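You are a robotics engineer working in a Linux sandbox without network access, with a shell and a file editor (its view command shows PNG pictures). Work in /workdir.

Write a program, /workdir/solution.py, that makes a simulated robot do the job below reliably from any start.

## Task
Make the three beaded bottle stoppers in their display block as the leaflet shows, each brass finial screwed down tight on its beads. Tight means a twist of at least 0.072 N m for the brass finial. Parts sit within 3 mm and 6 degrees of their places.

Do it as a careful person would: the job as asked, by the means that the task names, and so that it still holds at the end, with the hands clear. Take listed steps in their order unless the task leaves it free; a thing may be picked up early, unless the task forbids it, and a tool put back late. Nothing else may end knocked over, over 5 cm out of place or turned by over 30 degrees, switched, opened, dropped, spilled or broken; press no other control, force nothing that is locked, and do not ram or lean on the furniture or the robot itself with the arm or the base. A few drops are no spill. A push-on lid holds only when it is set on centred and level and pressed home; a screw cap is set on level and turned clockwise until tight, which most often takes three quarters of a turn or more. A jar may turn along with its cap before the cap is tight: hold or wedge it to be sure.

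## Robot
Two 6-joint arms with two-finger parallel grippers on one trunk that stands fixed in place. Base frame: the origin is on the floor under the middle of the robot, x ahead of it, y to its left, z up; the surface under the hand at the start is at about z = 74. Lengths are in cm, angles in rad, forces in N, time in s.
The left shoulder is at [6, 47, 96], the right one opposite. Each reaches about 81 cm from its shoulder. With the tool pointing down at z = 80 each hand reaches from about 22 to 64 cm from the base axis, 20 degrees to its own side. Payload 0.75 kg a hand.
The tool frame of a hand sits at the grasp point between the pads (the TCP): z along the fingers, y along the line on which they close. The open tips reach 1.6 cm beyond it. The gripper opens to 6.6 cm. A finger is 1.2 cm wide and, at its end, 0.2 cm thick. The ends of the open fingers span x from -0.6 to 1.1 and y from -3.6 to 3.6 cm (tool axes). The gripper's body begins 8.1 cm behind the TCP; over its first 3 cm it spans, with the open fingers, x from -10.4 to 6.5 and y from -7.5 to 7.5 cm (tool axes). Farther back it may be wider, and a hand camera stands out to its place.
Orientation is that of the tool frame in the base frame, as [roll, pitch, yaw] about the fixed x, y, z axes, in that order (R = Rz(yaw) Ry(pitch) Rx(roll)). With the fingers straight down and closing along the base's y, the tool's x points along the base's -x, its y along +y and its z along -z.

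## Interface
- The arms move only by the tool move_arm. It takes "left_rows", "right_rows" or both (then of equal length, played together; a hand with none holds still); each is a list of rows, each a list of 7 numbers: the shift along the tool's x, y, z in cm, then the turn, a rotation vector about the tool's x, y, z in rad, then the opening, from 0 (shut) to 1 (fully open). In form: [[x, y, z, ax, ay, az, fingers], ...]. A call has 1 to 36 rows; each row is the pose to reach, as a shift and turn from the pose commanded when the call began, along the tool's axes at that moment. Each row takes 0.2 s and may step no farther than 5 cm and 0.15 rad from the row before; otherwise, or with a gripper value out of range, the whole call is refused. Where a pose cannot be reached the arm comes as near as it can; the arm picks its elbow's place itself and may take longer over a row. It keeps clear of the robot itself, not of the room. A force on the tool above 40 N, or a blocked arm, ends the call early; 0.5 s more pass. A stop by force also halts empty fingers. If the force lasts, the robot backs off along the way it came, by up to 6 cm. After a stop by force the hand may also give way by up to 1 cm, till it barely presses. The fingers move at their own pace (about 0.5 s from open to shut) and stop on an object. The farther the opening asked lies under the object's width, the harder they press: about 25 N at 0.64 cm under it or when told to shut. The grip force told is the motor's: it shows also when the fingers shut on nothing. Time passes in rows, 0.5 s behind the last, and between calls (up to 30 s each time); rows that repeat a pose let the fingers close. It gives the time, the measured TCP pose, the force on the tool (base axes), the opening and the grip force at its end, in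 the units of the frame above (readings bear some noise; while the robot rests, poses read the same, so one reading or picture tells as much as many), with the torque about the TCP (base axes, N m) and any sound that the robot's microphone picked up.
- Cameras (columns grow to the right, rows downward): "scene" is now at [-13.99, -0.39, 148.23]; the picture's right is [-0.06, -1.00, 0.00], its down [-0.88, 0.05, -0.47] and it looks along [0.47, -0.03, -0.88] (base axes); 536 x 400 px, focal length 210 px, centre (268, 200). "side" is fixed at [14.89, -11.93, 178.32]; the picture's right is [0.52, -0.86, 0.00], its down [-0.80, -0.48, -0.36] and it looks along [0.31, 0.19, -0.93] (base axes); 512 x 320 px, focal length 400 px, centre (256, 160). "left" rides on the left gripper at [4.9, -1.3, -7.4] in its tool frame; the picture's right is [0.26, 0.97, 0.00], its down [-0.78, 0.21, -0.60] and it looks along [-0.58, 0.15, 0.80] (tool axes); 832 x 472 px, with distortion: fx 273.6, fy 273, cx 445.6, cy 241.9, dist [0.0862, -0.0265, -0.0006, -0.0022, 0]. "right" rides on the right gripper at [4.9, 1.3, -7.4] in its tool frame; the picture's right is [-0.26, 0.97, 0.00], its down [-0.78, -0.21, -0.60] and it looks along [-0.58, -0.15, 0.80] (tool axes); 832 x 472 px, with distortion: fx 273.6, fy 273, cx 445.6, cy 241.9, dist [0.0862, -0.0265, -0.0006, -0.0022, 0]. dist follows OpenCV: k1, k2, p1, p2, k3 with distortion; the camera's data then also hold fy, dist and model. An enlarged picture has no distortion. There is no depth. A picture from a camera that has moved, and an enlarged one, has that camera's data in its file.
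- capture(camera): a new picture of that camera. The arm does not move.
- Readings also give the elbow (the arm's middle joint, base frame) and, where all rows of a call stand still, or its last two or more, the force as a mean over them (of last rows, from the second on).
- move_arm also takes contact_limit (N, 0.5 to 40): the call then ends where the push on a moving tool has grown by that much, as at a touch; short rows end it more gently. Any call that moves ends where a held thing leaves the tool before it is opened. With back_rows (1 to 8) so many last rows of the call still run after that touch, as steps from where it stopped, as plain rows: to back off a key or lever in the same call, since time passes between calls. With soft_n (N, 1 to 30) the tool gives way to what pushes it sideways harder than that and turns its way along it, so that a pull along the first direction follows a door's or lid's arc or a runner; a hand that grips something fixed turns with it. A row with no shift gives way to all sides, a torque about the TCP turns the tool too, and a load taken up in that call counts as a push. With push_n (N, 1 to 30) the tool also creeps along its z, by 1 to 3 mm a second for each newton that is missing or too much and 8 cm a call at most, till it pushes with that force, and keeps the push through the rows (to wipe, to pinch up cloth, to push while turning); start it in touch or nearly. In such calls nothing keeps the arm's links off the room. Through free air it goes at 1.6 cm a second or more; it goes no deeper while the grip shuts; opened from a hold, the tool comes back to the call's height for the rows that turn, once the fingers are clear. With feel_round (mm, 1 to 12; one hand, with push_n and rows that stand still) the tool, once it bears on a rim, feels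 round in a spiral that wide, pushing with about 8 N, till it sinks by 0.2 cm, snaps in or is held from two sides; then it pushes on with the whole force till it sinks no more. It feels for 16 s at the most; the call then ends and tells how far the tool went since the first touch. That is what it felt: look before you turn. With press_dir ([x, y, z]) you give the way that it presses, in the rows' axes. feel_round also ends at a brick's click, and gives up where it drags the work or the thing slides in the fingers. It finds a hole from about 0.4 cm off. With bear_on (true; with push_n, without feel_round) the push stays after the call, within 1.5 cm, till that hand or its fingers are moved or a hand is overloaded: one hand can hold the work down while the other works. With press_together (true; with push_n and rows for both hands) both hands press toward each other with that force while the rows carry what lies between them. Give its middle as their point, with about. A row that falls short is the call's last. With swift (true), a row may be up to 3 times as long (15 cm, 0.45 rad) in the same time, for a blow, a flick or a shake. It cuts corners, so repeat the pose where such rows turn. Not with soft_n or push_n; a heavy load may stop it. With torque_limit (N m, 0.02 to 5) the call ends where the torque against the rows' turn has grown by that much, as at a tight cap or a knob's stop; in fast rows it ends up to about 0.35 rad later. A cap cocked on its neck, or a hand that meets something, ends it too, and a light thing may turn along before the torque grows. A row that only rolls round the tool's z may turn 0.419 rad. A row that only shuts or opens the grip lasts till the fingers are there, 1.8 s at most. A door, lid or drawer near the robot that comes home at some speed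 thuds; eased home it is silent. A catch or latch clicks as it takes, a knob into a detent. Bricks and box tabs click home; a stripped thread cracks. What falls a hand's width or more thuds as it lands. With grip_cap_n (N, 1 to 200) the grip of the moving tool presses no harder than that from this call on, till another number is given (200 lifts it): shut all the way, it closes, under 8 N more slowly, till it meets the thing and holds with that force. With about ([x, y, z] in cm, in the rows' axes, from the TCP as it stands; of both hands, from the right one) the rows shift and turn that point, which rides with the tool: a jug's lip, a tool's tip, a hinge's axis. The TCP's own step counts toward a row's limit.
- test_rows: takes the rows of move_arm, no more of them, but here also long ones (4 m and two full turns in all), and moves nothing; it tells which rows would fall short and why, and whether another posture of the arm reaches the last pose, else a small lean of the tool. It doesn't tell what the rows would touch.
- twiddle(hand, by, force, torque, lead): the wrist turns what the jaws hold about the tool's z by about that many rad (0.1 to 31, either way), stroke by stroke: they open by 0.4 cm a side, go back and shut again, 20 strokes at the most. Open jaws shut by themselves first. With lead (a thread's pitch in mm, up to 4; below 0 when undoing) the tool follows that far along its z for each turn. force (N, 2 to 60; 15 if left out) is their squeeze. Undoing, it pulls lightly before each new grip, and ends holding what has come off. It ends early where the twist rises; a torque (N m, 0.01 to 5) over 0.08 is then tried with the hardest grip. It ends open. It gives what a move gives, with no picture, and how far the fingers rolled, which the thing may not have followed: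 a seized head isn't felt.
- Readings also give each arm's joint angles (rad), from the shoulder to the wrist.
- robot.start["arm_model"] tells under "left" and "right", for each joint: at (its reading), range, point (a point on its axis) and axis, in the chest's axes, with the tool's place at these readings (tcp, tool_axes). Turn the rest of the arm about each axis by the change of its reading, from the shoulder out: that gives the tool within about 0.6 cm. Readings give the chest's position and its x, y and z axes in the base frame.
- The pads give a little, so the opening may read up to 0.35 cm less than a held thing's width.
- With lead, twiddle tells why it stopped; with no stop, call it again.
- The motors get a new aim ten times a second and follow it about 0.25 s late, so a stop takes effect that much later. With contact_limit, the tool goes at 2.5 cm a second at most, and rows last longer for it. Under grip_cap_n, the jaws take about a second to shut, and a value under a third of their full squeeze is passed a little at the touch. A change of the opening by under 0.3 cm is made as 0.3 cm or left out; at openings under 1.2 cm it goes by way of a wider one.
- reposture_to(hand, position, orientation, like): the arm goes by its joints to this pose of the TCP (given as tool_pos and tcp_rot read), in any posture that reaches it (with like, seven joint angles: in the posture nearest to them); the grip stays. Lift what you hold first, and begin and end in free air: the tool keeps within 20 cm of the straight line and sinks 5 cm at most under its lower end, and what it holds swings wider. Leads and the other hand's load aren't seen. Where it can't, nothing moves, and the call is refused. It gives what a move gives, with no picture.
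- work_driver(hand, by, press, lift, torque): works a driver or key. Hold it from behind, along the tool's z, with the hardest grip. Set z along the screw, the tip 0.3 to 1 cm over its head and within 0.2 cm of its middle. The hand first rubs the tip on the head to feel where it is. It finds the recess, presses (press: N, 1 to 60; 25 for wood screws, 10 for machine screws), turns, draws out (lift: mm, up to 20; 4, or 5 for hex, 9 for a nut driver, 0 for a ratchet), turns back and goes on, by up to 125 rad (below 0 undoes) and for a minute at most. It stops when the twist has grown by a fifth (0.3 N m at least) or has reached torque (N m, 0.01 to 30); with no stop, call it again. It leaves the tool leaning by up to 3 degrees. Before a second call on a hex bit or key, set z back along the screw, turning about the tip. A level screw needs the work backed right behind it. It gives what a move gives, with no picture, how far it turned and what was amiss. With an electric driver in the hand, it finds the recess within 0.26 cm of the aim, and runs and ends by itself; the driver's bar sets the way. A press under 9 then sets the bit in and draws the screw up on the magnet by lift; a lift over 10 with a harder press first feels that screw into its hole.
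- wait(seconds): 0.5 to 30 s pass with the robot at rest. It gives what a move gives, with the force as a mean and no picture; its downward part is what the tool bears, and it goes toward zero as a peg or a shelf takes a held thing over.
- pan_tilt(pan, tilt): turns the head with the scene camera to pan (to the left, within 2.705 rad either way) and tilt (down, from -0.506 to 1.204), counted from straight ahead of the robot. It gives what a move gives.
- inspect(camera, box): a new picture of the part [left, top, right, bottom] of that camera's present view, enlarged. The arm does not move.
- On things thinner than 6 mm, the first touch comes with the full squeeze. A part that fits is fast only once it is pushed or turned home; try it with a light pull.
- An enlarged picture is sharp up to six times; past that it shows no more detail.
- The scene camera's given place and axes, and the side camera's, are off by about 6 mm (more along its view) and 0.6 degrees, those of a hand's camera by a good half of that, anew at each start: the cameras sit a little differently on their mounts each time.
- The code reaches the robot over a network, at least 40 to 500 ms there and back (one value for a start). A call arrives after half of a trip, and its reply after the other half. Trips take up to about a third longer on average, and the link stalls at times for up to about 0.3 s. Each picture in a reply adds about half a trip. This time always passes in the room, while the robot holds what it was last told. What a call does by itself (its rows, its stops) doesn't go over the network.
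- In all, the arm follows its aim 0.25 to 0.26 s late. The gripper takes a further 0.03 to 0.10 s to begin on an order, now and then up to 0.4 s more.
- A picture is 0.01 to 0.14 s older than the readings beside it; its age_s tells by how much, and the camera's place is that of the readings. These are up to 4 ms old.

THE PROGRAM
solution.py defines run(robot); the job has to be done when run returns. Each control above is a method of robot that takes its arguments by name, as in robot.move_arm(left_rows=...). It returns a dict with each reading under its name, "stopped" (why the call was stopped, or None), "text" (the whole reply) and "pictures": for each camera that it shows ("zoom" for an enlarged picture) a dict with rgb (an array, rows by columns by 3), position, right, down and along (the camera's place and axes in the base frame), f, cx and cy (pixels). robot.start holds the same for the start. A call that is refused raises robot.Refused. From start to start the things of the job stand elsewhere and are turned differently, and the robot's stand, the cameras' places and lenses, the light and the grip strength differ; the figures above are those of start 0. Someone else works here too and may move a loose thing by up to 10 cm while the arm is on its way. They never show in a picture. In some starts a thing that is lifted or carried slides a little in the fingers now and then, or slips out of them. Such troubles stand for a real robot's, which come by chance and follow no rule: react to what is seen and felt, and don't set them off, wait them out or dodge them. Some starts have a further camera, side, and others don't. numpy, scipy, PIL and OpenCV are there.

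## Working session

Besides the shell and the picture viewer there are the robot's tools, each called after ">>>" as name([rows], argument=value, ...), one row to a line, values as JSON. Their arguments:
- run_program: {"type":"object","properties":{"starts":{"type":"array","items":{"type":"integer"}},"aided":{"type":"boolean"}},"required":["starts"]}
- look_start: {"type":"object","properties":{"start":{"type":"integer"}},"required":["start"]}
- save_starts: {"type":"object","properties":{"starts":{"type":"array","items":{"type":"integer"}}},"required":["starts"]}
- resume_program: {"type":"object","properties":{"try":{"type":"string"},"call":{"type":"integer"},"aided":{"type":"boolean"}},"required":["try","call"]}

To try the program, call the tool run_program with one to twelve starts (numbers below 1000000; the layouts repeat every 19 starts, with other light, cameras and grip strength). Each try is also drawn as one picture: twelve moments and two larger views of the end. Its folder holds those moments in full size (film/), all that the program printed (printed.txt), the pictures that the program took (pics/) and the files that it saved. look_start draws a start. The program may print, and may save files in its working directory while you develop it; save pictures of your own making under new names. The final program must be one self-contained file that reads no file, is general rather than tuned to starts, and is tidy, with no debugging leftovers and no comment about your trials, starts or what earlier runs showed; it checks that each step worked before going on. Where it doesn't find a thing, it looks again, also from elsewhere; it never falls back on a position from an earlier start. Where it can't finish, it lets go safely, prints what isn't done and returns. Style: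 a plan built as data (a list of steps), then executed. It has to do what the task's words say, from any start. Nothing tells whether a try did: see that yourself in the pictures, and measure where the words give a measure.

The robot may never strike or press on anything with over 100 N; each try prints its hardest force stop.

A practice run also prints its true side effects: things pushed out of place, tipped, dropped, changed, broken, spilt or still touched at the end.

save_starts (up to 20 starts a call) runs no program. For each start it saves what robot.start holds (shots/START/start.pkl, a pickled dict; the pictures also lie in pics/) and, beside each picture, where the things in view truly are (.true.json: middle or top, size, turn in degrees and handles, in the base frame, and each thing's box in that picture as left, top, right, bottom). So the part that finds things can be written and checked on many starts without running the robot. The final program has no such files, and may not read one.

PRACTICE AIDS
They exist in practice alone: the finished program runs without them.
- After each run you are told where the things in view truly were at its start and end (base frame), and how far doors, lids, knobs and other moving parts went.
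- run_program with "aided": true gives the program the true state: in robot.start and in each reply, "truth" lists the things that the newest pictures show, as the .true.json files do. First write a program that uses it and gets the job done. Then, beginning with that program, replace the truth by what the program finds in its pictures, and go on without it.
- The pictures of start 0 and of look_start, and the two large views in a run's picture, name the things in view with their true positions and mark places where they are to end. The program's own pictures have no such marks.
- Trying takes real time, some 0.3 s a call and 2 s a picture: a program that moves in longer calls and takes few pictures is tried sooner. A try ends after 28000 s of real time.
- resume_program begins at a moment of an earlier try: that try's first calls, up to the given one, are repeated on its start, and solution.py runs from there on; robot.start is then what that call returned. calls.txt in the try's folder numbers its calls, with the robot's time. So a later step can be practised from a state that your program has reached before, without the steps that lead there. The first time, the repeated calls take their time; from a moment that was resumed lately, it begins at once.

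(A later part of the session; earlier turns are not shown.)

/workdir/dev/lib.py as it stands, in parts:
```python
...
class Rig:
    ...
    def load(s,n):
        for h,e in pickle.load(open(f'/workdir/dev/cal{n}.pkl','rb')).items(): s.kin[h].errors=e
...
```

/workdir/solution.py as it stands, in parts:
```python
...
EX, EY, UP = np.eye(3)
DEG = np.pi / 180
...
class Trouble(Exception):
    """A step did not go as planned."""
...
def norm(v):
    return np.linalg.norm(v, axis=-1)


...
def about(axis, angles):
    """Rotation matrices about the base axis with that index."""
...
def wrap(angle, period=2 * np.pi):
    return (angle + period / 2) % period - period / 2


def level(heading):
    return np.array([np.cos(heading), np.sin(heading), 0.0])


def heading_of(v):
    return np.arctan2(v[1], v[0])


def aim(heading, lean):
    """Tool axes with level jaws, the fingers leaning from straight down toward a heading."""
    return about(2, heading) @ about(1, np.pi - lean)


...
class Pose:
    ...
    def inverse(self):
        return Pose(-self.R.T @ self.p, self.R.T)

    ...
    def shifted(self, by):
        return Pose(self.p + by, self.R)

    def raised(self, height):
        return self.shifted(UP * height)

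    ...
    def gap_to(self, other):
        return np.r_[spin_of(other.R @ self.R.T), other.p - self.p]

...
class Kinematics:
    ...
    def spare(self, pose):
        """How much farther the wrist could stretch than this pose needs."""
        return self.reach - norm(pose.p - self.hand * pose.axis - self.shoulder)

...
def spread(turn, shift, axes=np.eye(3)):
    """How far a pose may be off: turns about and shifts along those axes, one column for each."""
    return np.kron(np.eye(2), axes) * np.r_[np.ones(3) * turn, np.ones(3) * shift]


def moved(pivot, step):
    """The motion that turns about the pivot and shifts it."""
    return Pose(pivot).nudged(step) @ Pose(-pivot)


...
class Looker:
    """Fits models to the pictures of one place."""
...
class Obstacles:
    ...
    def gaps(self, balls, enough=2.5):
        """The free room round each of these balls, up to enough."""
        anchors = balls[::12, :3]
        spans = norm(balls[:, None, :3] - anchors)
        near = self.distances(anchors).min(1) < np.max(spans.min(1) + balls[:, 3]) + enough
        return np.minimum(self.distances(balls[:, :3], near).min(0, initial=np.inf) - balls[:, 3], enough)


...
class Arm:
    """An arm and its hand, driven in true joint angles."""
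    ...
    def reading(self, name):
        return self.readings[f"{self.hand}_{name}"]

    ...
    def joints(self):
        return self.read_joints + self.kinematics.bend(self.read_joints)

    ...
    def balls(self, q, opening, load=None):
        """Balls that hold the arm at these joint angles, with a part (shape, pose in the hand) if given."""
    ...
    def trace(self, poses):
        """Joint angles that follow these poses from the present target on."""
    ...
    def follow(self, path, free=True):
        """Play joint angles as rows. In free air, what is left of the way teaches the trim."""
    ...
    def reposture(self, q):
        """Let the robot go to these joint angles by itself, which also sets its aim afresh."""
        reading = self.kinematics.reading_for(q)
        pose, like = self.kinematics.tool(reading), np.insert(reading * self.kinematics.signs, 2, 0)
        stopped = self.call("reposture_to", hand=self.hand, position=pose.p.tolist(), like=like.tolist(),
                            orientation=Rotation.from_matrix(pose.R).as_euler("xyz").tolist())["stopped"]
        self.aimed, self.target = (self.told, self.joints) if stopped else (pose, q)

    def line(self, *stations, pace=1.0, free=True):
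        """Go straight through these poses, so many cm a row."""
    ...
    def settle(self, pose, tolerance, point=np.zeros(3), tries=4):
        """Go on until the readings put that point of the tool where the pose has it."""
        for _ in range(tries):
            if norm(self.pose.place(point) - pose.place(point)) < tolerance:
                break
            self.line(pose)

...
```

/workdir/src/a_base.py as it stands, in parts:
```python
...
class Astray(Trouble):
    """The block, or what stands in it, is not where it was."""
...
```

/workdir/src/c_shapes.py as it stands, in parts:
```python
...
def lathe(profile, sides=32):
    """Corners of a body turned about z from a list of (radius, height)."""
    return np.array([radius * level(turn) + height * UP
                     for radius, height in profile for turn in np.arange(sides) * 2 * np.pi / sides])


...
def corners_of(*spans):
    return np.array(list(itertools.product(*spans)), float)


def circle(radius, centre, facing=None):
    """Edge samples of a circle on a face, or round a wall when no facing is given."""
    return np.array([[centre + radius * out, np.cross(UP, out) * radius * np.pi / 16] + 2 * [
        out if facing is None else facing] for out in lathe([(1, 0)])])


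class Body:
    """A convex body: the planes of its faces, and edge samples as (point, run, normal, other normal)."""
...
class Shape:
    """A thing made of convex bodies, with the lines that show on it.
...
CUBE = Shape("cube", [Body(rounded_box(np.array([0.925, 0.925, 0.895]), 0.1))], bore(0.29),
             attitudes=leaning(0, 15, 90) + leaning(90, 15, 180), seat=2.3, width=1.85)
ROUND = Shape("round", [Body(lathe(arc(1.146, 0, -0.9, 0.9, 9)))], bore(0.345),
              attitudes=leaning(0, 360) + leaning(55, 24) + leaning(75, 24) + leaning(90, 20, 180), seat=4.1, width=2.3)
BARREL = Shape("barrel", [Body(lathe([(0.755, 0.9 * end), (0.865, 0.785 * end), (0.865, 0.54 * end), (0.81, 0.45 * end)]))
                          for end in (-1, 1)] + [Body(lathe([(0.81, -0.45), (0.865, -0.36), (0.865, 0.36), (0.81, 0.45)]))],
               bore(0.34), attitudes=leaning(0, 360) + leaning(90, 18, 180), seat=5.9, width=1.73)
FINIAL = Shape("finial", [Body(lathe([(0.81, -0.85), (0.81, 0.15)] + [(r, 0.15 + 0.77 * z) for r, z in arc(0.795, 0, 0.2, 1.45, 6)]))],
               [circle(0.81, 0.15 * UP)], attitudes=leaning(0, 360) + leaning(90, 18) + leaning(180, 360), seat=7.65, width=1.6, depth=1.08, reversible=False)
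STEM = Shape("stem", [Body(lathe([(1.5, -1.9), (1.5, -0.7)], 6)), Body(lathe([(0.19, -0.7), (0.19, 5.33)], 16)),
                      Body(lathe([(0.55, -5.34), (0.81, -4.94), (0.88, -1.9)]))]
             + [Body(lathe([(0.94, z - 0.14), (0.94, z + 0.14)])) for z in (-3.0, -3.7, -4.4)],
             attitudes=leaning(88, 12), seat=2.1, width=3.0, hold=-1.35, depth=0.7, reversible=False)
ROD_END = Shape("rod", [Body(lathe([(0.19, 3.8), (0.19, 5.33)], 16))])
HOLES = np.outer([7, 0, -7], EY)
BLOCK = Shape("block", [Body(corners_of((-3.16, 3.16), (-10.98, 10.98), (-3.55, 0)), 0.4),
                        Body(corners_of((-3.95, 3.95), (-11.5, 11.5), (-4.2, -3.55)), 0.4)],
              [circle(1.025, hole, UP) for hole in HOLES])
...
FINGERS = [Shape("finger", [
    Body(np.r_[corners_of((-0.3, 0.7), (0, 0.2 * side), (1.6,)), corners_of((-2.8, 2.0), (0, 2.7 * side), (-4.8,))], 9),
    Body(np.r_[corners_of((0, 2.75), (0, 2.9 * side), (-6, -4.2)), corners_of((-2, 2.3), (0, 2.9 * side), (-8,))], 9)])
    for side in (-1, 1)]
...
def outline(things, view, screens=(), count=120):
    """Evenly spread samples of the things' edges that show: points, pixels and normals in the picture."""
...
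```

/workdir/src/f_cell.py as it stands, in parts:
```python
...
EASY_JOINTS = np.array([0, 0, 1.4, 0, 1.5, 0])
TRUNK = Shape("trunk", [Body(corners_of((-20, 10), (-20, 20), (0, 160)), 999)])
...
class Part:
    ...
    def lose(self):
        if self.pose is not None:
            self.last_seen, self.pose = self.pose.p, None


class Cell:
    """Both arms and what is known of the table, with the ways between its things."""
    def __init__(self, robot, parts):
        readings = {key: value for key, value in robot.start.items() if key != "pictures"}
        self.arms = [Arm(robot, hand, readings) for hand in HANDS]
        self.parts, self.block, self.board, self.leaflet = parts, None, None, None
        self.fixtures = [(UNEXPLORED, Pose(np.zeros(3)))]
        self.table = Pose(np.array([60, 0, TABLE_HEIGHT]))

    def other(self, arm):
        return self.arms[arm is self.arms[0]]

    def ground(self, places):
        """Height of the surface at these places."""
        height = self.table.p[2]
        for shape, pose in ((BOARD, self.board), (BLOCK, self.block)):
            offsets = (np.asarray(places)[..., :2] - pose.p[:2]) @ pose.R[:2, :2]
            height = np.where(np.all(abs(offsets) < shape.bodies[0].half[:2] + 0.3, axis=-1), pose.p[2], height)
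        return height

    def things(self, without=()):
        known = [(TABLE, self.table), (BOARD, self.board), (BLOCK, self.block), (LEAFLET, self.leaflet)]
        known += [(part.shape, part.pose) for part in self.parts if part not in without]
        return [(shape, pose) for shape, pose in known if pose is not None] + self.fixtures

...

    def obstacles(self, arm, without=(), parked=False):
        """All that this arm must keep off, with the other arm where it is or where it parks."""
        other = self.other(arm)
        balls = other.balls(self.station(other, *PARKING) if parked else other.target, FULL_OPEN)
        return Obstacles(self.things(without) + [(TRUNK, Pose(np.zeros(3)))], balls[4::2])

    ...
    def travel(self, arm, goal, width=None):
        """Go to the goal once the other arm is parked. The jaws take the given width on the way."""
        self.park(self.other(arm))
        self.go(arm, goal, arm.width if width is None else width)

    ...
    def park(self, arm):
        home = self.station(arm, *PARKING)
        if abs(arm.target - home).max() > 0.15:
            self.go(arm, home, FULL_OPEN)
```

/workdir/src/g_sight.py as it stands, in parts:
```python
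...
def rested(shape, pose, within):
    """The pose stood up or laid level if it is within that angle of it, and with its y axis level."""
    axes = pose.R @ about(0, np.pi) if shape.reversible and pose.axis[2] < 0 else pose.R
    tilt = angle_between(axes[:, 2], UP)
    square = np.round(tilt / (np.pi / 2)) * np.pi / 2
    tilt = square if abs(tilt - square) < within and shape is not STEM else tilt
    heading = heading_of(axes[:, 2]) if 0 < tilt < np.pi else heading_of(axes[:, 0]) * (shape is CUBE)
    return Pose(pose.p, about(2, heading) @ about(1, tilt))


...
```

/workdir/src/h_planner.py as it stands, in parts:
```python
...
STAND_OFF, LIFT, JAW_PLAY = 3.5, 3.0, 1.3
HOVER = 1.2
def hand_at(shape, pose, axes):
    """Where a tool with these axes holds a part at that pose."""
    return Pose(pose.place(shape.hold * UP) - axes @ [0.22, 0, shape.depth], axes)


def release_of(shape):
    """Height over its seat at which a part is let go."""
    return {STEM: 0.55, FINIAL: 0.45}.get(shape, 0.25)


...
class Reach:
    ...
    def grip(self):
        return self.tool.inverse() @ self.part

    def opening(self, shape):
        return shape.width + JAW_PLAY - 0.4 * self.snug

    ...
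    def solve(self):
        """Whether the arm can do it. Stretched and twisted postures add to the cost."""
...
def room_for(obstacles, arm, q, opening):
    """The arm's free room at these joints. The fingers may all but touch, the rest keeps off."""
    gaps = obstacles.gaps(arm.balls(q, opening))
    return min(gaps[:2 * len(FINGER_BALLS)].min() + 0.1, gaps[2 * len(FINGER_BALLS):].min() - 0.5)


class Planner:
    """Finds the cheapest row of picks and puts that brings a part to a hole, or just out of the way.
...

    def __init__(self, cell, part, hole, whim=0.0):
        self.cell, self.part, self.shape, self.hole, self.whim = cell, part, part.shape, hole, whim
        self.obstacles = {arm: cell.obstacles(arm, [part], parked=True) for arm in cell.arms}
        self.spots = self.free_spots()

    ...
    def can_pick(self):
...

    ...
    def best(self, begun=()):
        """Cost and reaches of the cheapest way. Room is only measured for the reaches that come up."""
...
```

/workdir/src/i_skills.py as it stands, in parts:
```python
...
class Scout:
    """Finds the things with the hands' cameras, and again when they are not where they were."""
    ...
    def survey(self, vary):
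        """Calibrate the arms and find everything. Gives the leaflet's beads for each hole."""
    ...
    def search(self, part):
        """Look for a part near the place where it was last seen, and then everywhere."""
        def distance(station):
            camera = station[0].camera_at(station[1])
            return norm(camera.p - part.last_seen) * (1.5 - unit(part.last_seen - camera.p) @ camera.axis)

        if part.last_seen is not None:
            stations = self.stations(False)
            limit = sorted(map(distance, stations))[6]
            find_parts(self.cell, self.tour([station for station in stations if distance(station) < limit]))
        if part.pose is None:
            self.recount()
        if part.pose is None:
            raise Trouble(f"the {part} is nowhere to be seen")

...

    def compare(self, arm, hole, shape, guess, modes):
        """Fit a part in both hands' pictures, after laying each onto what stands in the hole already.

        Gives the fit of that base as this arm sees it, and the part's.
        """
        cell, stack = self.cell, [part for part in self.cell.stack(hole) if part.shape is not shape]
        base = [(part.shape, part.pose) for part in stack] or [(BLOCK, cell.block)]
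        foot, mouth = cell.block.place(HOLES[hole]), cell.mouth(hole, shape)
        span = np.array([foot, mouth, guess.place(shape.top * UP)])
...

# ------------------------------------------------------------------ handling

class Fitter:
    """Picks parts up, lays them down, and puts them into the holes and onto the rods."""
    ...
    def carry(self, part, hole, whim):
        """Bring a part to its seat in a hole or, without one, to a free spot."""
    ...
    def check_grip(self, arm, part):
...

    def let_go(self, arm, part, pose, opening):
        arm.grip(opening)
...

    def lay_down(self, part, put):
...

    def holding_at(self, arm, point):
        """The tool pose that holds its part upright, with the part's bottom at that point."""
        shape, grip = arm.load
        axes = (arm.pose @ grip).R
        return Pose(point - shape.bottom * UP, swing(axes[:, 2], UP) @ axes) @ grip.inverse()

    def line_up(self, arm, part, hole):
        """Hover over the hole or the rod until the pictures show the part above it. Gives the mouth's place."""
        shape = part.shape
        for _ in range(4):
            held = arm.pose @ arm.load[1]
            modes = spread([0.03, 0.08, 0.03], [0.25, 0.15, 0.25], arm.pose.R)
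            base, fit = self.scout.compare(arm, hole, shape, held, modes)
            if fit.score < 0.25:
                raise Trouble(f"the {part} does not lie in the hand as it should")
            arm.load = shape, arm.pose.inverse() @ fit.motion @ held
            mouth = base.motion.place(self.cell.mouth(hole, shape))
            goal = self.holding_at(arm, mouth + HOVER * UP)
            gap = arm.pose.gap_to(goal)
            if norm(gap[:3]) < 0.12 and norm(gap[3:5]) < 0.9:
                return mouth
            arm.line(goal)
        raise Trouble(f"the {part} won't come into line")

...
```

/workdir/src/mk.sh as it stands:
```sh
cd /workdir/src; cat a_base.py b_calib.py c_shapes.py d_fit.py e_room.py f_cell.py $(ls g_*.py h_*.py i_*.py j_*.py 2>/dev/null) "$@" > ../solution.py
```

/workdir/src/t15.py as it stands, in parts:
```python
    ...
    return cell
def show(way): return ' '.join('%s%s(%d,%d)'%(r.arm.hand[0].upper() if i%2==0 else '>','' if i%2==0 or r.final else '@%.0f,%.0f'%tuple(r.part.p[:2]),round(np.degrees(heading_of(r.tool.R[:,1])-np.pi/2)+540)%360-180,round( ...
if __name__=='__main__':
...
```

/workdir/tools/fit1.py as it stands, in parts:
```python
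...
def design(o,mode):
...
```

```bash
cd /workdir/src; python3 - <<'E'
def sub(f,a,b,n=1):
    s=open(f).read(); assert s.count(a)>=1,(f,a); open(f,'w').write(s.replace(a,b) if n==0 else s.replace(a,b,n))
s=open('i_skills.py').read()
i=s.index('    def compare(self'); j=s.index('# ------------------------------------------------------------------ handling')
s=s[:i]+'''    def look_at(self, arms, hole, top):
        """Pictures of what stands in a hole, up to that point."""
        ends = np.array([self.cell.block.place(HOLES[hole]), top])
        return [arm.look((ends[:, None] + corners_of(*[(-1.8, 1.8)] * 3)).reshape(-1, 3)) for arm in arms]

    def compare(self, views, hole, shape, guess, modes):
        """Fit a part in the pictures, after laying each of them onto what stands in the hole already.

        Gives the fit of that base in the first picture, and the part's.
        """
        cell, stack = self.cell, [part for part in self.cell.stack(hole) if part.shape.seat < shape.seat]
        foot, mouth = cell.block.place(HOLES[hole]), cell.mouth(hole, shape)
        screens = [thing for thing in cell.screens(cell.stack(hole)) if stack or thing[0] is not BLOCK] + views[0].screens
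        if stack:
            base = [(COLLAR, stack[0].pose), (ROD, stack[0].pose)] + [(part.shape, part.pose) for part in stack[1:]]
            pivot, play, radius = stack[0].pose.place(STEM.bottom * UP), spread([0.02, 0.02, 0.1], 0.2), 4.5
        else:
            base, pivot, play, radius = [(BLOCK, cell.block)], foot, spread([0, 0, 0.005], 0.2), 8
        fits = [Looker([view], (foot + mouth) / 2, radius, screens + [(shape, guess)]).fit(base, pivot, play) for view in views]
        if max(fit.score for fit in fits) < 0.25:
            raise Astray(f"the {base[0][0].name} is not where it was")
        marks = [fit.motion.place(mouth) for fit in fits]
        note("   base", [(round(fit.score, 2), mark - mouth) for fit, mark in zip(fits, marks)])  #DEV
        for view, mark in zip(views, marks):
            view.pose = view.pose.shifted(marks[0] - mark)
        placed = [(body, fits[0].motion @ pose) for body, pose in base]
        fit = Looker(views, guess.p, shape.radius + 0.8, screens + placed).fit([(shape, guess)], guess.p, modes)
        note("   part", round(fit.score, 2), guess.gap_to(fit.motion @ guess) * np.repeat([57.3, 1], 3))  #DEV
        for view, base_fit in zip(views, fits): shot(view, placed + [(shape, fit.motion @ guess)], f"{base_fit.score:.2f} {fit.score:.2f}", screens)  #DEV
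        return fits[0], fit

    def read_turn(self, view, hole):
        """How far collar and cube have turned clockwise together since they were last seen."""
        stack, changes = self.cell.stack(hole), []
        for part, shape, period in ((stack[0], COLLAR, np.pi / 3), (stack[1], CUBE, np.pi / 2)):
            middle, fits = part.pose.place(shape.bodies[0].middle), []
            looker = Looker([view], middle, 2.5, self.cell.screens([part]))
            for turn in np.arange(4) * period / 4:
                guess = Pose(part.pose.p, about(2, turn))
                fit = looker.fit([(shape, guess)], middle, spread([0, 0, 0.12], 0.15))
                fits.append((fit.score, heading_of((fit.motion @ guess).R[:, 0])))
            score, heading = max(fits)
            changes.append((heading_of(part.pose.R[:, 0]) - heading, period))
            part.pose = Pose(part.pose.p, about(2, heading))
            note("   turn", shape.name, [(round(s, 2), round(h / DEG)) for s, h in fits])  #DEV
        turns = np.arange(-20, 160) * DEG
        return turns[sum(wrap(turns - change, period) ** 2 for change, period in changes).argmin()]


'''+s[j:]
i=s.index('    def line_up(self')
s=s[:i]+'''    def sight(self, arm, part, hole):
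        """See how the part lies in the hand. Gives the place of the hole's mouth or of the rod's tip."""
        shape, held = part.shape, arm.pose @ arm.load[1]
        views = self.scout.look_at([arm, self.cell.other(arm)], hole, held.place(shape.top * UP))
        base, fit = self.scout.compare(views, hole, shape, held, spread([0.03, 0.08, 0.03], [0.25, 0.15, 0.25], arm.pose.R))
        if fit.score < 0.25:
            raise Trouble(f"the {part} does not lie in the hand as it should")
        arm.load = shape, arm.pose.inverse() @ fit.motion @ held
        return base.motion.place(self.cell.mouth(hole, shape))

    def line_up(self, arm, part, hole):
        """Hover until the pictures show the part upright over its mouth, which is given."""
        for _ in range(4):
            mouth = self.sight(arm, part, hole)
            goal = self.holding_at(arm, mouth + HOVER * UP)
            gap = arm.pose.gap_to(goal)
            if norm(gap[:3]) < 0.12 and norm(gap[3:5]) < 0.9:
                return mouth
            arm.line(goal)
        raise Trouble(f"the {part} won't come into line")

    def insert(self, part, hole, put):
        """Lower the part into the hole or onto the rod. Where it stands up on the rim, lift it and aim again."""
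        cell, arm, shape = self.cell, put.arm, part.shape
        by_corners = shape is STEM and arm.opening > 2.72
        arm.load = shape, put.grip @ Pose(np.zeros(3), about(2, by_corners * np.pi / 6))
        cell.travel(arm, put.joints[2])
        for attempt in range(5):
            self.check_grip(arm, part)
            mouth = self.line_up(arm, part, hole) + 0.12 * (attempt > 1) * level(2.1 * attempt)
            above = self.holding_at(arm, mouth + 0.35 * UP)
            arm.line(above, pace=0.5)
            arm.settle(above, 0.05, arm.load[1].place(shape.bottom * UP))
            check("above", arm, part, hole, arm.pose.gap_to(above)[3:])  #DEV
            if self.start_thread(arm, part, hole, mouth) if shape is FINIAL else self.slide_on(arm, part, hole, mouth):
                axes = rested(shape, arm.pose @ arm.load[1], 0.5).R
                part.hole, height = hole, release_of(shape) * (shape is FINIAL)
                self.let_go(arm, part, Pose(cell.seat(shape, hole), axes).raised(height), put.opening(shape))
                return self.confirm(arm, part)
            arm.line(self.holding_at(arm, mouth + HOVER * UP))
        raise Trouble(f"the {part} won't go down")

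    def lower(self, arm, point, pace):
        """Whether the held part's bottom got down to that point."""
        goal = self.holding_at(arm, point)
        arm.line(goal, pace=pace, free=False)
        note("   lowered", arm.pose.p - goal.p, arm.reading("force"))  #DEV
        return arm.pose.p[2] < goal.p[2] + 0.4

    def slide_on(self, arm, part, hole, mouth):
        shape = part.shape
        depth = (self.cell.mouth(hole, shape) - self.cell.seat(shape, hole))[2] - shape.bottom - release_of(shape)
        return self.lower(arm, mouth - 0.9 * UP, 0.4) and self.lower(arm, mouth - depth * UP, 0.8)

    def start_thread(self, arm, part, hole, mouth):
        """Set the finial on the rod and, if it sits there truly, give it a first turn."""
        self.lower(arm, mouth - 0.4 * UP, 0.25)
        tip = self.sight(arm, part, hole)
        held = arm.pose @ arm.load[1]
        miss = held.place(FINIAL.bottom * UP) - tip
        check("set on", arm, part, hole, miss)  #DEV
        if norm(miss[:2]) > 0.2:
            return False
        swing_of = Swing(self.cell, arm, arm.kinematics.tool(arm.target), held.p, hole)
        swing_of.go(swing_of.last, free=False)
        check("turned", arm, part, hole, swing_of.last / DEG)  #DEV
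        return True

    def confirm(self, arm, part):
        """See that the part has come to rest on its seat."""
        shape, guess = part.shape, part.pose
        views = self.scout.look_at([arm, self.cell.other(arm)], part.hole, guess.place(shape.top * UP))
        base, fit = self.scout.compare(views, part.hole, shape, guess, spread([0.02, 0.02, 0.15], [0.15, 0.15, 0.25]))
        pose = base.motion.inverse() @ fit.motion @ guess
        check("confirm", arm, part, part.hole, round(fit.score, 2), pose.p - guess.p)  #DEV
        if fit.score < 0.25 or abs(pose.p[2] - guess.p[2]) > 0.4:
            part.hole = None
            part.lose()
            raise Trouble(f"the {part} is not on its seat")
        part.pose = Pose(guess.p, about(2, heading_of(pose.R[:, 0])))


# ------------------------------------------------------------------ screwing

PITCH = 0.07


class Swing:
    """A leaning hand that goes round the upright axis of a stopper, from the first angle clockwise to the last."""

    STEP = 7.5 * DEG

    def __init__(self, cell, arm, tool, centre, hole):
        self.arm, self.tool, self.centre, self.angle = arm, tool, centre, 0.0
        obstacles = cell.obstacles(arm, cell.stack(hole), parked=True)
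        self.first, self.last = (self.limit(obstacles, way * self.STEP) for way in (1, -1))

    def pose(self, angle):
        return moved(self.centre, np.r_[angle * UP, 0, 0, 0]) @ self.tool

    def limit(self, obstacles, step):
        kinematics, last = self.arm.kinematics, None
        for count in range(11):
            pose = self.pose(count * step)
            q = kinematics.solve(pose, EASY_JOINTS if last is None else last)
            if (q is None or kinematics.spare(pose) < 1 or (last is not None and abs(q - last).max() > 0.5)
                    or room_for(obstacles, self.arm, q, FINIAL.width + JAW_PLAY) < 0.6):
                break
            last, reached = q, count * step
        return 0.0 if last is None else reached

    def go(self, angle, shift=np.zeros(3), free=True):
        angles = np.linspace(self.angle, angle, int(abs(angle - self.angle) / self.STEP + 0.99) + 1)
        self.angle = angle
        self.arm.follow(self.arm.trace([self.pose(a).shifted(shift) for a in angles[len(angles) > 1:]]), free)


class Turner:
    """Screws a finial down in strokes, since the arms can't reach it from straight above."""

    def __init__(self, cell, scout, widths):
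        self.cell, self.scout, self.widths, self.swing = cell, scout, widths, None

    def come_to(self, hole):
        """Bring the open hand with the widest swing to the finial."""
        cell, pose, swings = self.cell, self.cell.stack(hole)[-1].pose, []
        for arm, lean in itertools.product(cell.arms, np.array([30, 40, 50]) * DEG):
            tool = hand_at(FINIAL, pose, aim(heading_of(pose.p - arm.kinematics.shoulder), lean))
            swing = Swing(cell, arm, tool, pose.p, hole)
            swings.append(((swing.first - swing.last) * (2 - lean), swing))
        width, swing = max(swings, key=lambda found: found[0])
        note("swings", [(s.arm.hand, round(s.first / DEG), round(s.last / DEG)) for _, s in swings], swing.arm.hand, swing.tool.axis)  #DEV
        if width < 0.8:
            raise Trouble("no hand can turn the finial")
        self.swing, tool = swing, swing.tool
        cell.travel(swing.arm, swing.arm.solve(tool.shifted(-STAND_OFF * tool.axis), EASY_JOINTS), FINIAL.width + JAW_PLAY)
        self.watch(hole, [swing.arm, cell.other(swing.arm)])
        swing.go(0.0)

    def watch(self, hole, arms):
        """Aim the swing at the finial. Gives the gap under it, and how far the stem has turned along."""
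        swing, finial = self.swing, self.cell.stack(hole)[-1]
        views = self.scout.look_at(arms, hole, finial.pose.p)
        followed = self.scout.read_turn(views[0], hole)
        base, fit = self.scout.compare(views, hole, FINIAL, finial.pose, spread(0, [0.15, 0.15, 0.25]))
        if fit.score < 0.25:
            finial.hole = None
            finial.lose()
            raise Trouble("the finial has come off")
        seen, seat = fit.motion.place(finial.pose.p), self.cell.seat(FINIAL, hole)
        gap = (base.motion.inverse().place(seen) - seat)[2]
        finial.pose = Pose(seat).raised(np.clip(gap, 0, release_of(FINIAL)))
        swing.tool, swing.centre = swing.tool.shifted(seen - swing.centre), seen
        check("watch", swing.arm, finial, hole, "gap %.2f followed %.0f" % (gap, followed / DEG), seen - seat)  #DEV
        return gap, followed

    def take_hold(self):
        """Shut the jaws on the finial's knurl. The opening tells if they are on the barrel below or on the dome."""
        swing, arm = self.swing, self.swing.arm
        for _ in range(4):
            arm.settle(swing.pose(swing.angle), 0.1)
            arm.grip(0)
            excess = arm.opening - self.widths[FINIAL]
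            note("   hold", arm.opening, round(excess, 2))  #DEV
            if abs(excess) < 0.09:
                return
            arm.grip(FINIAL.width + JAW_PLAY)
            swing.tool = swing.tool.raised(0.15 * np.sign(excess))
        raise Trouble("the jaws find no hold on the finial")

    def stroke(self, angle, wedge=np.zeros(3)):
        """Turn the finial clockwise by that angle, pushing it aside by the wedge, and swing back open."""
        swing = self.swing
        self.take_hold()
        if wedge.any():
            swing.go(swing.angle, wedge, free=False)
        swing.go(swing.angle - angle, wedge, free=False)
        if wedge.any():
            swing.go(swing.angle, free=False)
        swing.arm.grip(FINIAL.width + JAW_PLAY)
        swing.go(swing.angle + angle)

    def run_down(self, hole):
        """Turn until the finial bears on the beads and takes the stem along."""
        self.come_to(hole)
        swing, turned = self.swing, 0.0
        swing.go(swing.first)
        self.watch(hole, [swing.arm])
        while turned < 10 * 2 * np.pi:
            self.stroke(swing.first - swing.last)
            turned += swing.first - swing.last
            gap, followed = self.watch(hole, [swing.arm])
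            if gap < 0.15 and followed > 0.5 * (swing.first - swing.last):
                return
        raise Trouble("the finial does not come down")

    def tighten(self, hole):
        pass

    def leave(self):
        arm = self.swing.arm
        self.swing.go(0.0)
        tool = arm.kinematics.tool(arm.target)
        arm.line(tool.shifted(-STAND_OFF * tool.axis))
'''
open('i_skills.py','w').write(s)
sub('c_shapes.py','ROD_END = Shape("rod", [Body(lathe([(0.19, 3.8), (0.19, 5.33)], 16))])','COLLAR, ROD = Shape("collar", STEM.bodies[:1]), Shape("rod", STEM.bodies[1:2])')
sub('g_sight.py',"heading_of(axes[:, 0]) * (shape is CUBE)","heading_of(axes[:, 0]) * (shape in (CUBE, STEM))")
E
cat > j_plan.py <<'E'


# ------------------------------------------------------------------ the plan

HOLE_NAMES = ("left", "middle", "right")
BEADS = {CUBE: ("teal", "purple", "pink"), ROUND: ("white", "yellow", "blue"), BARREL: ("pink", "teal", "white")}


@dataclass
class Step:
    """An action of the job, with the hole that it serves and the parts that it may use."""
    action: str
    hole: int = None
    parts: tuple = ()

    def __str__(self):
        words = [self.action.replace("_", " ")] + [f"the {part}" for part in self.parts[:1]]
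        return " ".join(words + ([] if self.hole is None else [f"({HOLE_NAMES[self.hole]} stopper)"]))


def make_plan(parts, design):
    """The middle stopper comes first, as the outer ones would stand in its way."""
    stems, finials = ([part for part in parts if part.shape is shape] for shape in (STEM, FINIAL))
    plan = [Step("make_room")]
    for hole in (1, 0, 2):
        plan.append(Step("put_on", hole, tuple(stems)))
        plan += [Step("put_on", hole, (bead,)) for bead in design[hole]]
        plan += [Step("put_on", hole, tuple(finials)), Step("screw_down", hole)]
    return plan + [Step("stand_clear")]


class Job:
    """The actions of the plan, and what to do when one of them goes wrong."""

    def __init__(self, robot):
        parts = [Part(shape, colour) for shape, colours in BEADS.items() for colour in colours]
        parts += [Part(shape, colour) for shape, colour in 3 * [(STEM, "steel"), (FINIAL, "brass")]]
        self.cell = Cell(robot, parts)
        self.scout = Scout(self.cell)
        self.fitter = Fitter(self.cell, self.scout)
        self.turner = Turner(self.cell, self.scout, self.fitter.widths)
        self.design = None

    def do(self, step, attempts=6):
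        """Whether the step got done."""
        for attempt in range(attempts):
            try:
                getattr(self, step.action)(step, attempt)
                return True
            except Trouble as trouble:
                print(f"{step}: {trouble}")
                note("TROUBLE", step, trouble)  #DEV
                self.recover(trouble)
        return False

    def recover(self, trouble):
        """Get the hands empty and clear of the work."""
        for action in (self.fitter.empty_hand, self.cell.draw_back) + isinstance(trouble, Astray) * (self.scout.recount,):
            with suppress(Trouble):
                action()

    def look_round(self, step, attempt):
        for arm in self.cell.arms:
            arm.reposture(arm.joints)
        self.design = self.scout.survey(attempt > 0)

    def make_room(self, step, attempt):
        """Move the parts to free spots that the stoppers would cut off."""
        stoppers = [(shape, Pose(self.cell.seat(shape, hole))) for shape in (STEM, CUBE, ROUND, BARREL, FINIAL) for hole in range(3)]
        for part in self.cell.parts:
            if part.pose is None:
                self.scout.search(part)
            if not Planner(self.cell, part, None, extra=stoppers).can_pick():
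                self.fitter.carry(part, None, 0.3 * attempt)

    def put_on(self, step, attempt):
        """Put on whichever of the step's parts is easiest to bring there."""
        loose = [part for part in step.parts if part.hole is None]
        if all(part.pose is None for part in loose):
            self.scout.search(loose[0])
        loose = [part for part in loose if part.pose is not None]
        part = min(loose, key=lambda part: len(loose) > 1 and Planner(self.cell, part, step.hole).best()[0])
        self.fitter.carry(part, step.hole, 0.3 * attempt)

    def screw_down(self, step, attempt):
        self.turner.run_down(step.hole)
        self.turner.tighten(step.hole)
        self.turner.leave()

    def stand_clear(self, step, attempt):
        for arm in self.cell.arms:
            self.cell.park(arm)


def run(robot):
    job = Job(robot)
    if not job.do(Step("look_round"), attempts=3):
        print("Not done: no stopper is made, as the things could not be found.")
        return
    undone = []
    for step in make_plan(job.cell.parts, job.design):
        given_up = step.hole is not None and any(other.hole == step.hole for other in undone)
        if given_up or not job.do(step):
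            undone.append(step)
    for step in undone:
        print(f"Not done: {step}.")
E
python3 - <<'E'
import os; os.chdir('/workdir/src')
def sub(f,a,b,n=1):
    s=open(f).read(); assert s.count(a)>=1,(f,a); open(f,'w').write(s.replace(a,b) if n==0 else s.replace(a,b,n))
sub('h_planner.py',"def __init__(self, cell, part, hole, whim=0.0):","def __init__(self, cell, part, hole, whim=0.0, extra=()):")
sub('h_planner.py',"cell.obstacles(arm, [part], parked=True) for","cell.obstacles(arm, [part], True, extra) for")
sub('f_cell.py',"def obstacles(self, arm, without=(), parked=False):","def obstacles(self, arm, without=(), parked=False, extra=()):")
sub('f_cell.py',"self.things(without) + [(TRUNK, Pose(np.zeros(3)))], balls","self.things(without) + [(TRUNK, Pose(np.zeros(3))), *extra], balls")
open('f_cell.py','a').write('''
    def draw_back(self):
        """Open the hands that are at work and draw them back along their fingers."""
        for arm in self.arms:
            if self.obstacles(arm).gaps(arm.balls(arm.joints, arm.opening)).min() < 1.0:
                arm.grip(max(arm.opening + 0.8, arm.width))
                arm.line(arm.pose.shifted(-3.0 * arm.pose.axis))
''')
sub('i_skills.py','''    def holding_at(self''','''    def empty_hand(self):
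        """Lay down what is still held after a trouble, or note where it was lost."""
        if self.held is None:
            return
        (part, pick), arm = self.held, self.held[1].arm
        place = (arm.pose @ arm.load[1]).p
        if arm.opening < 0.8:
            part.last_seen, self.held, arm.load = place, None, None
            return
        over_block = self.cell.ground(place) > self.cell.board.p[2] + 1
        clear = self.cell.mouth(1, part.shape)[2] + HOVER - part.shape.bottom if over_block else self.cell.board.p[2] + LIFT
        arm.line(arm.pose.raised(max(clear - place[2], 0)))
        self.lay_down(part, self.plan(part, None, 0.3, [pick])[1])

    def holding_at(self''')
E
cat > spy.py <<'E'


# ================= development wrapper
import pickle as _pk, time as _tm, traceback as _tb, os as _os, builtins as _bi
np.set_printoptions(precision=2, suppress=True, linewidth=200, legacy='1.25')
_LOG = open('log.txt', 'a', buffering=1)
def note(*a):
    _bi.print('%4d %6.1f' % (SPY.n, SPY.last['clock']), *a, file=_LOG)
def show(way): return ' '.join('%s%s(%d,%d)%s'%(r.arm.hand[0].upper() if i%2==0 else '>','' if i%2==0 or r.final else '@%.0f,%.0f'%tuple(r.part.p[:2]),round(np.degrees(heading_of(r.tool.R[:,1])-np.pi/2)+540)%360-180,round(np.degrees(r.lean)),'snug'*r.snug) for i,r in enumerate(way))
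def shot(view, things, text, screens=()):
    img = view.rgb.copy()
    try:
        for u in outline(things, view, view.screens + list(screens), 300)[1]:
            cv2.circle(img, (int(round(u[0] * 16)), int(round(u[1] * 16))), 14, (255, 0, 0), -1, cv2.LINE_AA, 4)
    except Exception as e: text += str(e)
    cv2.putText(img, f'{view.call} {text}', (4, 18), 0, .6, (255, 255, 0), 1, cv2.LINE_AA)
    _os.makedirs('shots', exist_ok=True); cv2.imwrite('shots/%04d.jpg' % view.call, img[..., ::-1])
def check(tag, arm, part, hole, *a):
    T = SPY.last.get('truth') or []; out = ''
    if T:
        p = JOB.cell.block.place(HOLES[hole]); mine = part.pose.p if part.pose is not None else (arm.pose @ arm.load[1]).p
        def near(name, at): return min([t for t in T if name in t['name']], key=lambda t: norm(np.array(t['centre']) - at), default=None)
        t, s = near(part.shape.name, mine), near('stem', p + 2 * UP)
        if t: out += ' | true %s yaw %s tilt %s' % (t['centre'], t['yaw'], t['tilt'])
        if s and s is not t: out += ' stem %s yaw %s tilt %s' % (s['centre'], s['yaw'], s['tilt'])
    note('  ', tag, *a, out)
class Spy:
    def __init__(s, robot, n=0):
        s.robot, s.start, s.Refused, s.log, s.events, s.n, s.last = robot, robot.start, robot.Refused, [], [], n, robot.start
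        s.offset = n; s.log.append(('start', {}, s.strip(robot.start)))
    def strip(s, r):
        r = dict(r); r['pictures'] = {c: {k: v for k, v in p.items() if k != 'rgb'} for c, p in r.get('pictures', {}).items()}
        return r
    def __getattr__(s, name):
        if name.startswith('__'): raise AttributeError(name)
        def f(**k):
            r = getattr(s.robot, name)(**k); s.n += 1
            s.log.append((name, k, s.strip(r))); s.last = {**s.last, **r}
            if r.get('stopped'): note('   !! stopped: %s' % r['stopped'])
            x = [l for l in r['text'].split('\n') if any(w in l for w in ('sound', 'hear', 'thud', 'crack', 'click', 'short'))]
            if x: note('   !!', x)
            return r
        return f
    def save(s):
        _pk.dump(dict(log=s.log, events=s.events, offset=s.offset), open('spy.pkl', 'wb'))
_look = Arm.look
def look(self, points=None):
    v = _look(self, points); v.call = SPY.n
    SPY.events.append(('view', SPY.n, self.hand, v.joints, self.kinematics.errors.copy(), self.opening, TAG[0]))
    return v
Arm.look = look
TAG = ['survey']
def _names(): return {id(v): k for k, v in globals().items() if isinstance(v, Shape) or (isinstance(v, type) and v.__module__ == Pose.__module__)}
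class _P(_pk.Pickler):
    def persistent_id(s, o):
        if isinstance(o, Spy): return 'SPY'
        if isinstance(o, Shape) and o in FINGERS: return 'FINGERS[%d]' % FINGERS.index(o)
        return s.names.get(id(o))
class _U(_pk.Unpickler):
    def persistent_load(s, k): return eval(k, globals())
def checkpoint(state, name):
    _os.makedirs('ck', exist_ok=True)
    with open('ck/%s.pkl' % name, 'wb') as f:
        p = _P(f); p.names = _names(); p.dump((SPY.n, state))
RESUME, STOP, EXPERIMENT = None, None, None
def run(robot):
    global SPY, JOB
    SPY = robot = Spy(robot); t0 = _tm.process_time()
    try:
        if RESUME:
            SPY.n, (job, plan, first, undone) = _U(open(RESUME, 'rb')).load(); JOB = job; SPY.offset = SPY.n
            if EXPERIMENT: return EXPERIMENT(job)
        else:
            JOB = job = Job(robot)
            if not job.do(Step("look_round"), attempts=3): return print('no survey')
            plan, first, undone = make_plan(job.cell.parts, job.design), 0, []
            note('design', [[str(p) for p in h] for h in job.design], 'block', job.cell.block.p)
            for p in job.cell.parts: note('  ', p, None if p.pose is None else (p.pose.p, p.pose.axis))
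        for k in range(first, STOP or len(plan)):
            step = plan[k]; TAG[0] = str(step); note('==== STEP', k, step, 'cpu %.0f' % (_tm.process_time() - t0)); checkpoint((job, plan, k, undone), '%02d' % k)
            given_up = step.hole is not None and any(other.hole == step.hole for other in undone)
            if given_up or not job.do(step): undone.append(step)
        note('==== END'); checkpoint((job, plan, k + 1, undone), '%02d' % (k + 1))
        for step in undone: print(f"Not done: {step}.")
    except BaseException:
        note(_tb.format_exc()); print(_tb.format_exc()[-600:])
    finally:
        SPY.save()
E
echo "STOP=7" > x2.py; sh mk.sh spy.py x2.py; python3 -c "exec(open('/workdir/solution.py').read())"; rm -f log.txt
```

```text
(no output)
```

>>> run_program(starts=[38,42], aided=true)

```text
start 38: the program ran to its end; ended at 225 s after 124 calls; force stops 0; side effects: none; picture: runs/023_start38/film.png
truly, at the start (base frame, cm): stopper stem middle [52.1, -18.0, 76.5], turned -90.0 degrees; teal cube bead middle [32.1, 32.4, 76.1], turned 151.0 degrees; white round bead middle [39.4, 18.5, 76.1], turned -56.0 degrees; pink barrel bead middle [55.5, 20.2, 76.1], turned 123.0 degrees; stopper stem middle [52.1, -24.2, 76.5], turned -90.0 degrees; purple cube bead middle [40.5, 1.8, 76.1], turned -173.0 degrees; yellow round bead middle [57.6, 32.7, 76.1], turned 1.0 degrees; teal barrel bead middle [46.0, 31.0, 76.1], turned 95.0 degrees; stopper stem middle [52.1, -30.4, 76.5], turned -90.0 degrees; pink cube bead middle [27.6, 13.9, 74.9], turned -50.0 degrees; blue round bead middle [38.1, 13.8, 76.1], turned 145.0 degrees; white barrel bead middle [27.6, 35.5, 74.8], turned 45.0 degrees; brass finial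 middle [42.0, -17.7, 76.1], turned -150.0 degrees; brass finial middle [30.5, -6.0, 76.1], turned 142.0 degrees; brass finial middle [57.3, -13.5, 76.1], turned 31.0 degrees; beige project board middle [45.5, 1.0, 75.1], turned -90.0 degrees
truly, at the end (base frame, cm): stopper stem middle [52.1, -18.0, 76.5], turned -90.0 degrees; teal cube bead middle [32.1, 32.4, 76.1], turned 151.0 degrees; white round bead middle [39.4, 18.5, 76.1], turned -56.0 degrees; pink barrel bead middle [55.5, 20.2, 76.1], turned 124.0 degrees; stopper stem middle [51.9, 1.1, 81.5], turned -60.0 degrees; purple cube bead middle [51.9, 1.1, 81.7], turned -137.0 degrees; yellow round bead middle [57.6, 32.7, 76.1], turned 2.0 degrees; teal barrel bead middle [46.0, 31.0, 76.1], turned 95.0 degrees; stopper stem middle [52.1, -30.4, 76.5], turned -90.0 degrees; pink cube bead middle [27.6, 13.9, 74.9], turned -50.0 degrees; blue round bead middle [38.1, 13.8, 76.1], turned 145.0 degrees; white barrel bead middle [27.6, 35.5, 74.8], turned 45.0 degrees; brass finial middle [42.0, -17.7, 76.1], turned -150.0 degrees; brass finial middle [30.5, -6.0, 76.1], turned 142.0 degrees; brass finial middle [57.3, -13.5, 76.1], turned 31.0 degrees; display block middle [52.0, 1.0, 77.3], turned -90.0 degrees
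put on the yellow round (middle stopper): no clear way for the left arm
put on the yellow round (middle stopper): no clear way for the left arm
put on the yellow round (middle stopper): no clear way for the left arm
put on the yellow round (middle stopper): no clear way for the left arm
put on the yellow round (middle stopper): no clear way for the left arm
put on the yellow round (middle stopper): no clear way for the left arm
Not done: put on the yellow round (middle stopper).
Not done: put on the teal barrel (middle stopper).
Not done: put on the brass finial (middle stopper).
Not done: screw down (middle stopper).

start 42: the program ran to its end; ended at 718 s after 407 calls; force stops 0; side effects: none; picture: runs/023_start42/film.png
truly, at the start (base frame, cm): stopper stem middle [52.1, -23.0, 76.5], turned -90.0 degrees; teal cube bead middle [40.7, 33.7, 76.1], turned -94.0 degrees; white round bead middle [30.8, 39.3, 74.9], turned 24.0 degrees; pink barrel bead middle [32.9, 12.8, 76.1], turned 70.0 degrees; stopper stem middle [52.1, -29.2, 76.5], turned -90.0 degrees; purple cube bead middle [47.6, 10.6, 76.1], turned 60.0 degrees; yellow round bead middle [43.6, 10.6, 76.1], turned -89.0 degrees; teal barrel bead middle [38.9, 7.8, 76.1], turned -10.0 degrees; stopper stem middle [52.1, -35.4, 76.5], turned -90.0 degrees; pink cube bead middle [44.1, 1.9, 76.1], turned -32.0 degrees; blue round bead middle [44.6, 19.5, 76.1], turned 39.0 degrees; white barrel bead middle [25.7, -3.5, 74.9], turned -150.0 degrees; brass finial middle [32.8, -33.4, 76.1], turned -172.0 degrees; brass finial middle [53.0, -39.1, 76.1], turned 180.0 degrees; brass finial middle [34.8, -8.7, 76.1], turned -100.0 degrees; beige project board middle [45.5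, -4.0, 75.1], turned -90.0 degrees
truly, at the end (base frame, cm): stopper stem middle [52.1, -23.0, 76.5], turned -90.0 degrees; teal cube bead middle [40.7, 33.7, 76.1], turned -94.0 degrees; white round bead middle [30.8, 39.3, 74.9], turned 24.0 degrees; pink barrel bead middle [32.9, 12.8, 76.1], turned 70.0 degrees; stopper stem middle [51.9, -4.1, 81.5], turned -30.0 degrees; purple cube bead middle [52.0, -4.1, 81.7], turned 150.0 degrees; yellow round bead middle [52.0, -4.1, 83.5], turned -88.0 degrees; teal barrel bead middle [51.9, -4.1, 85.3], turned -1.0 degrees; stopper stem middle [52.1, -35.4, 76.5], turned -90.0 degrees; pink cube bead middle [44.1, 1.9, 76.1], turned -32.0 degrees; blue round bead middle [44.6, 19.5, 76.1], turned 39.0 degrees; white barrel bead middle [25.7, -3.5, 74.9], turned -150.0 degrees; brass finial middle [51.9, -4.1, 87.1], turned -105.0 degrees; brass finial middle [53.0, -39.1, 76.1], turned 180.0 degrees; brass finial middle [34.8, -8.7, 76.1], turned -100.0 degrees; display block middle [52.0, -4.0, 77.3], turned -90.0 degrees
```

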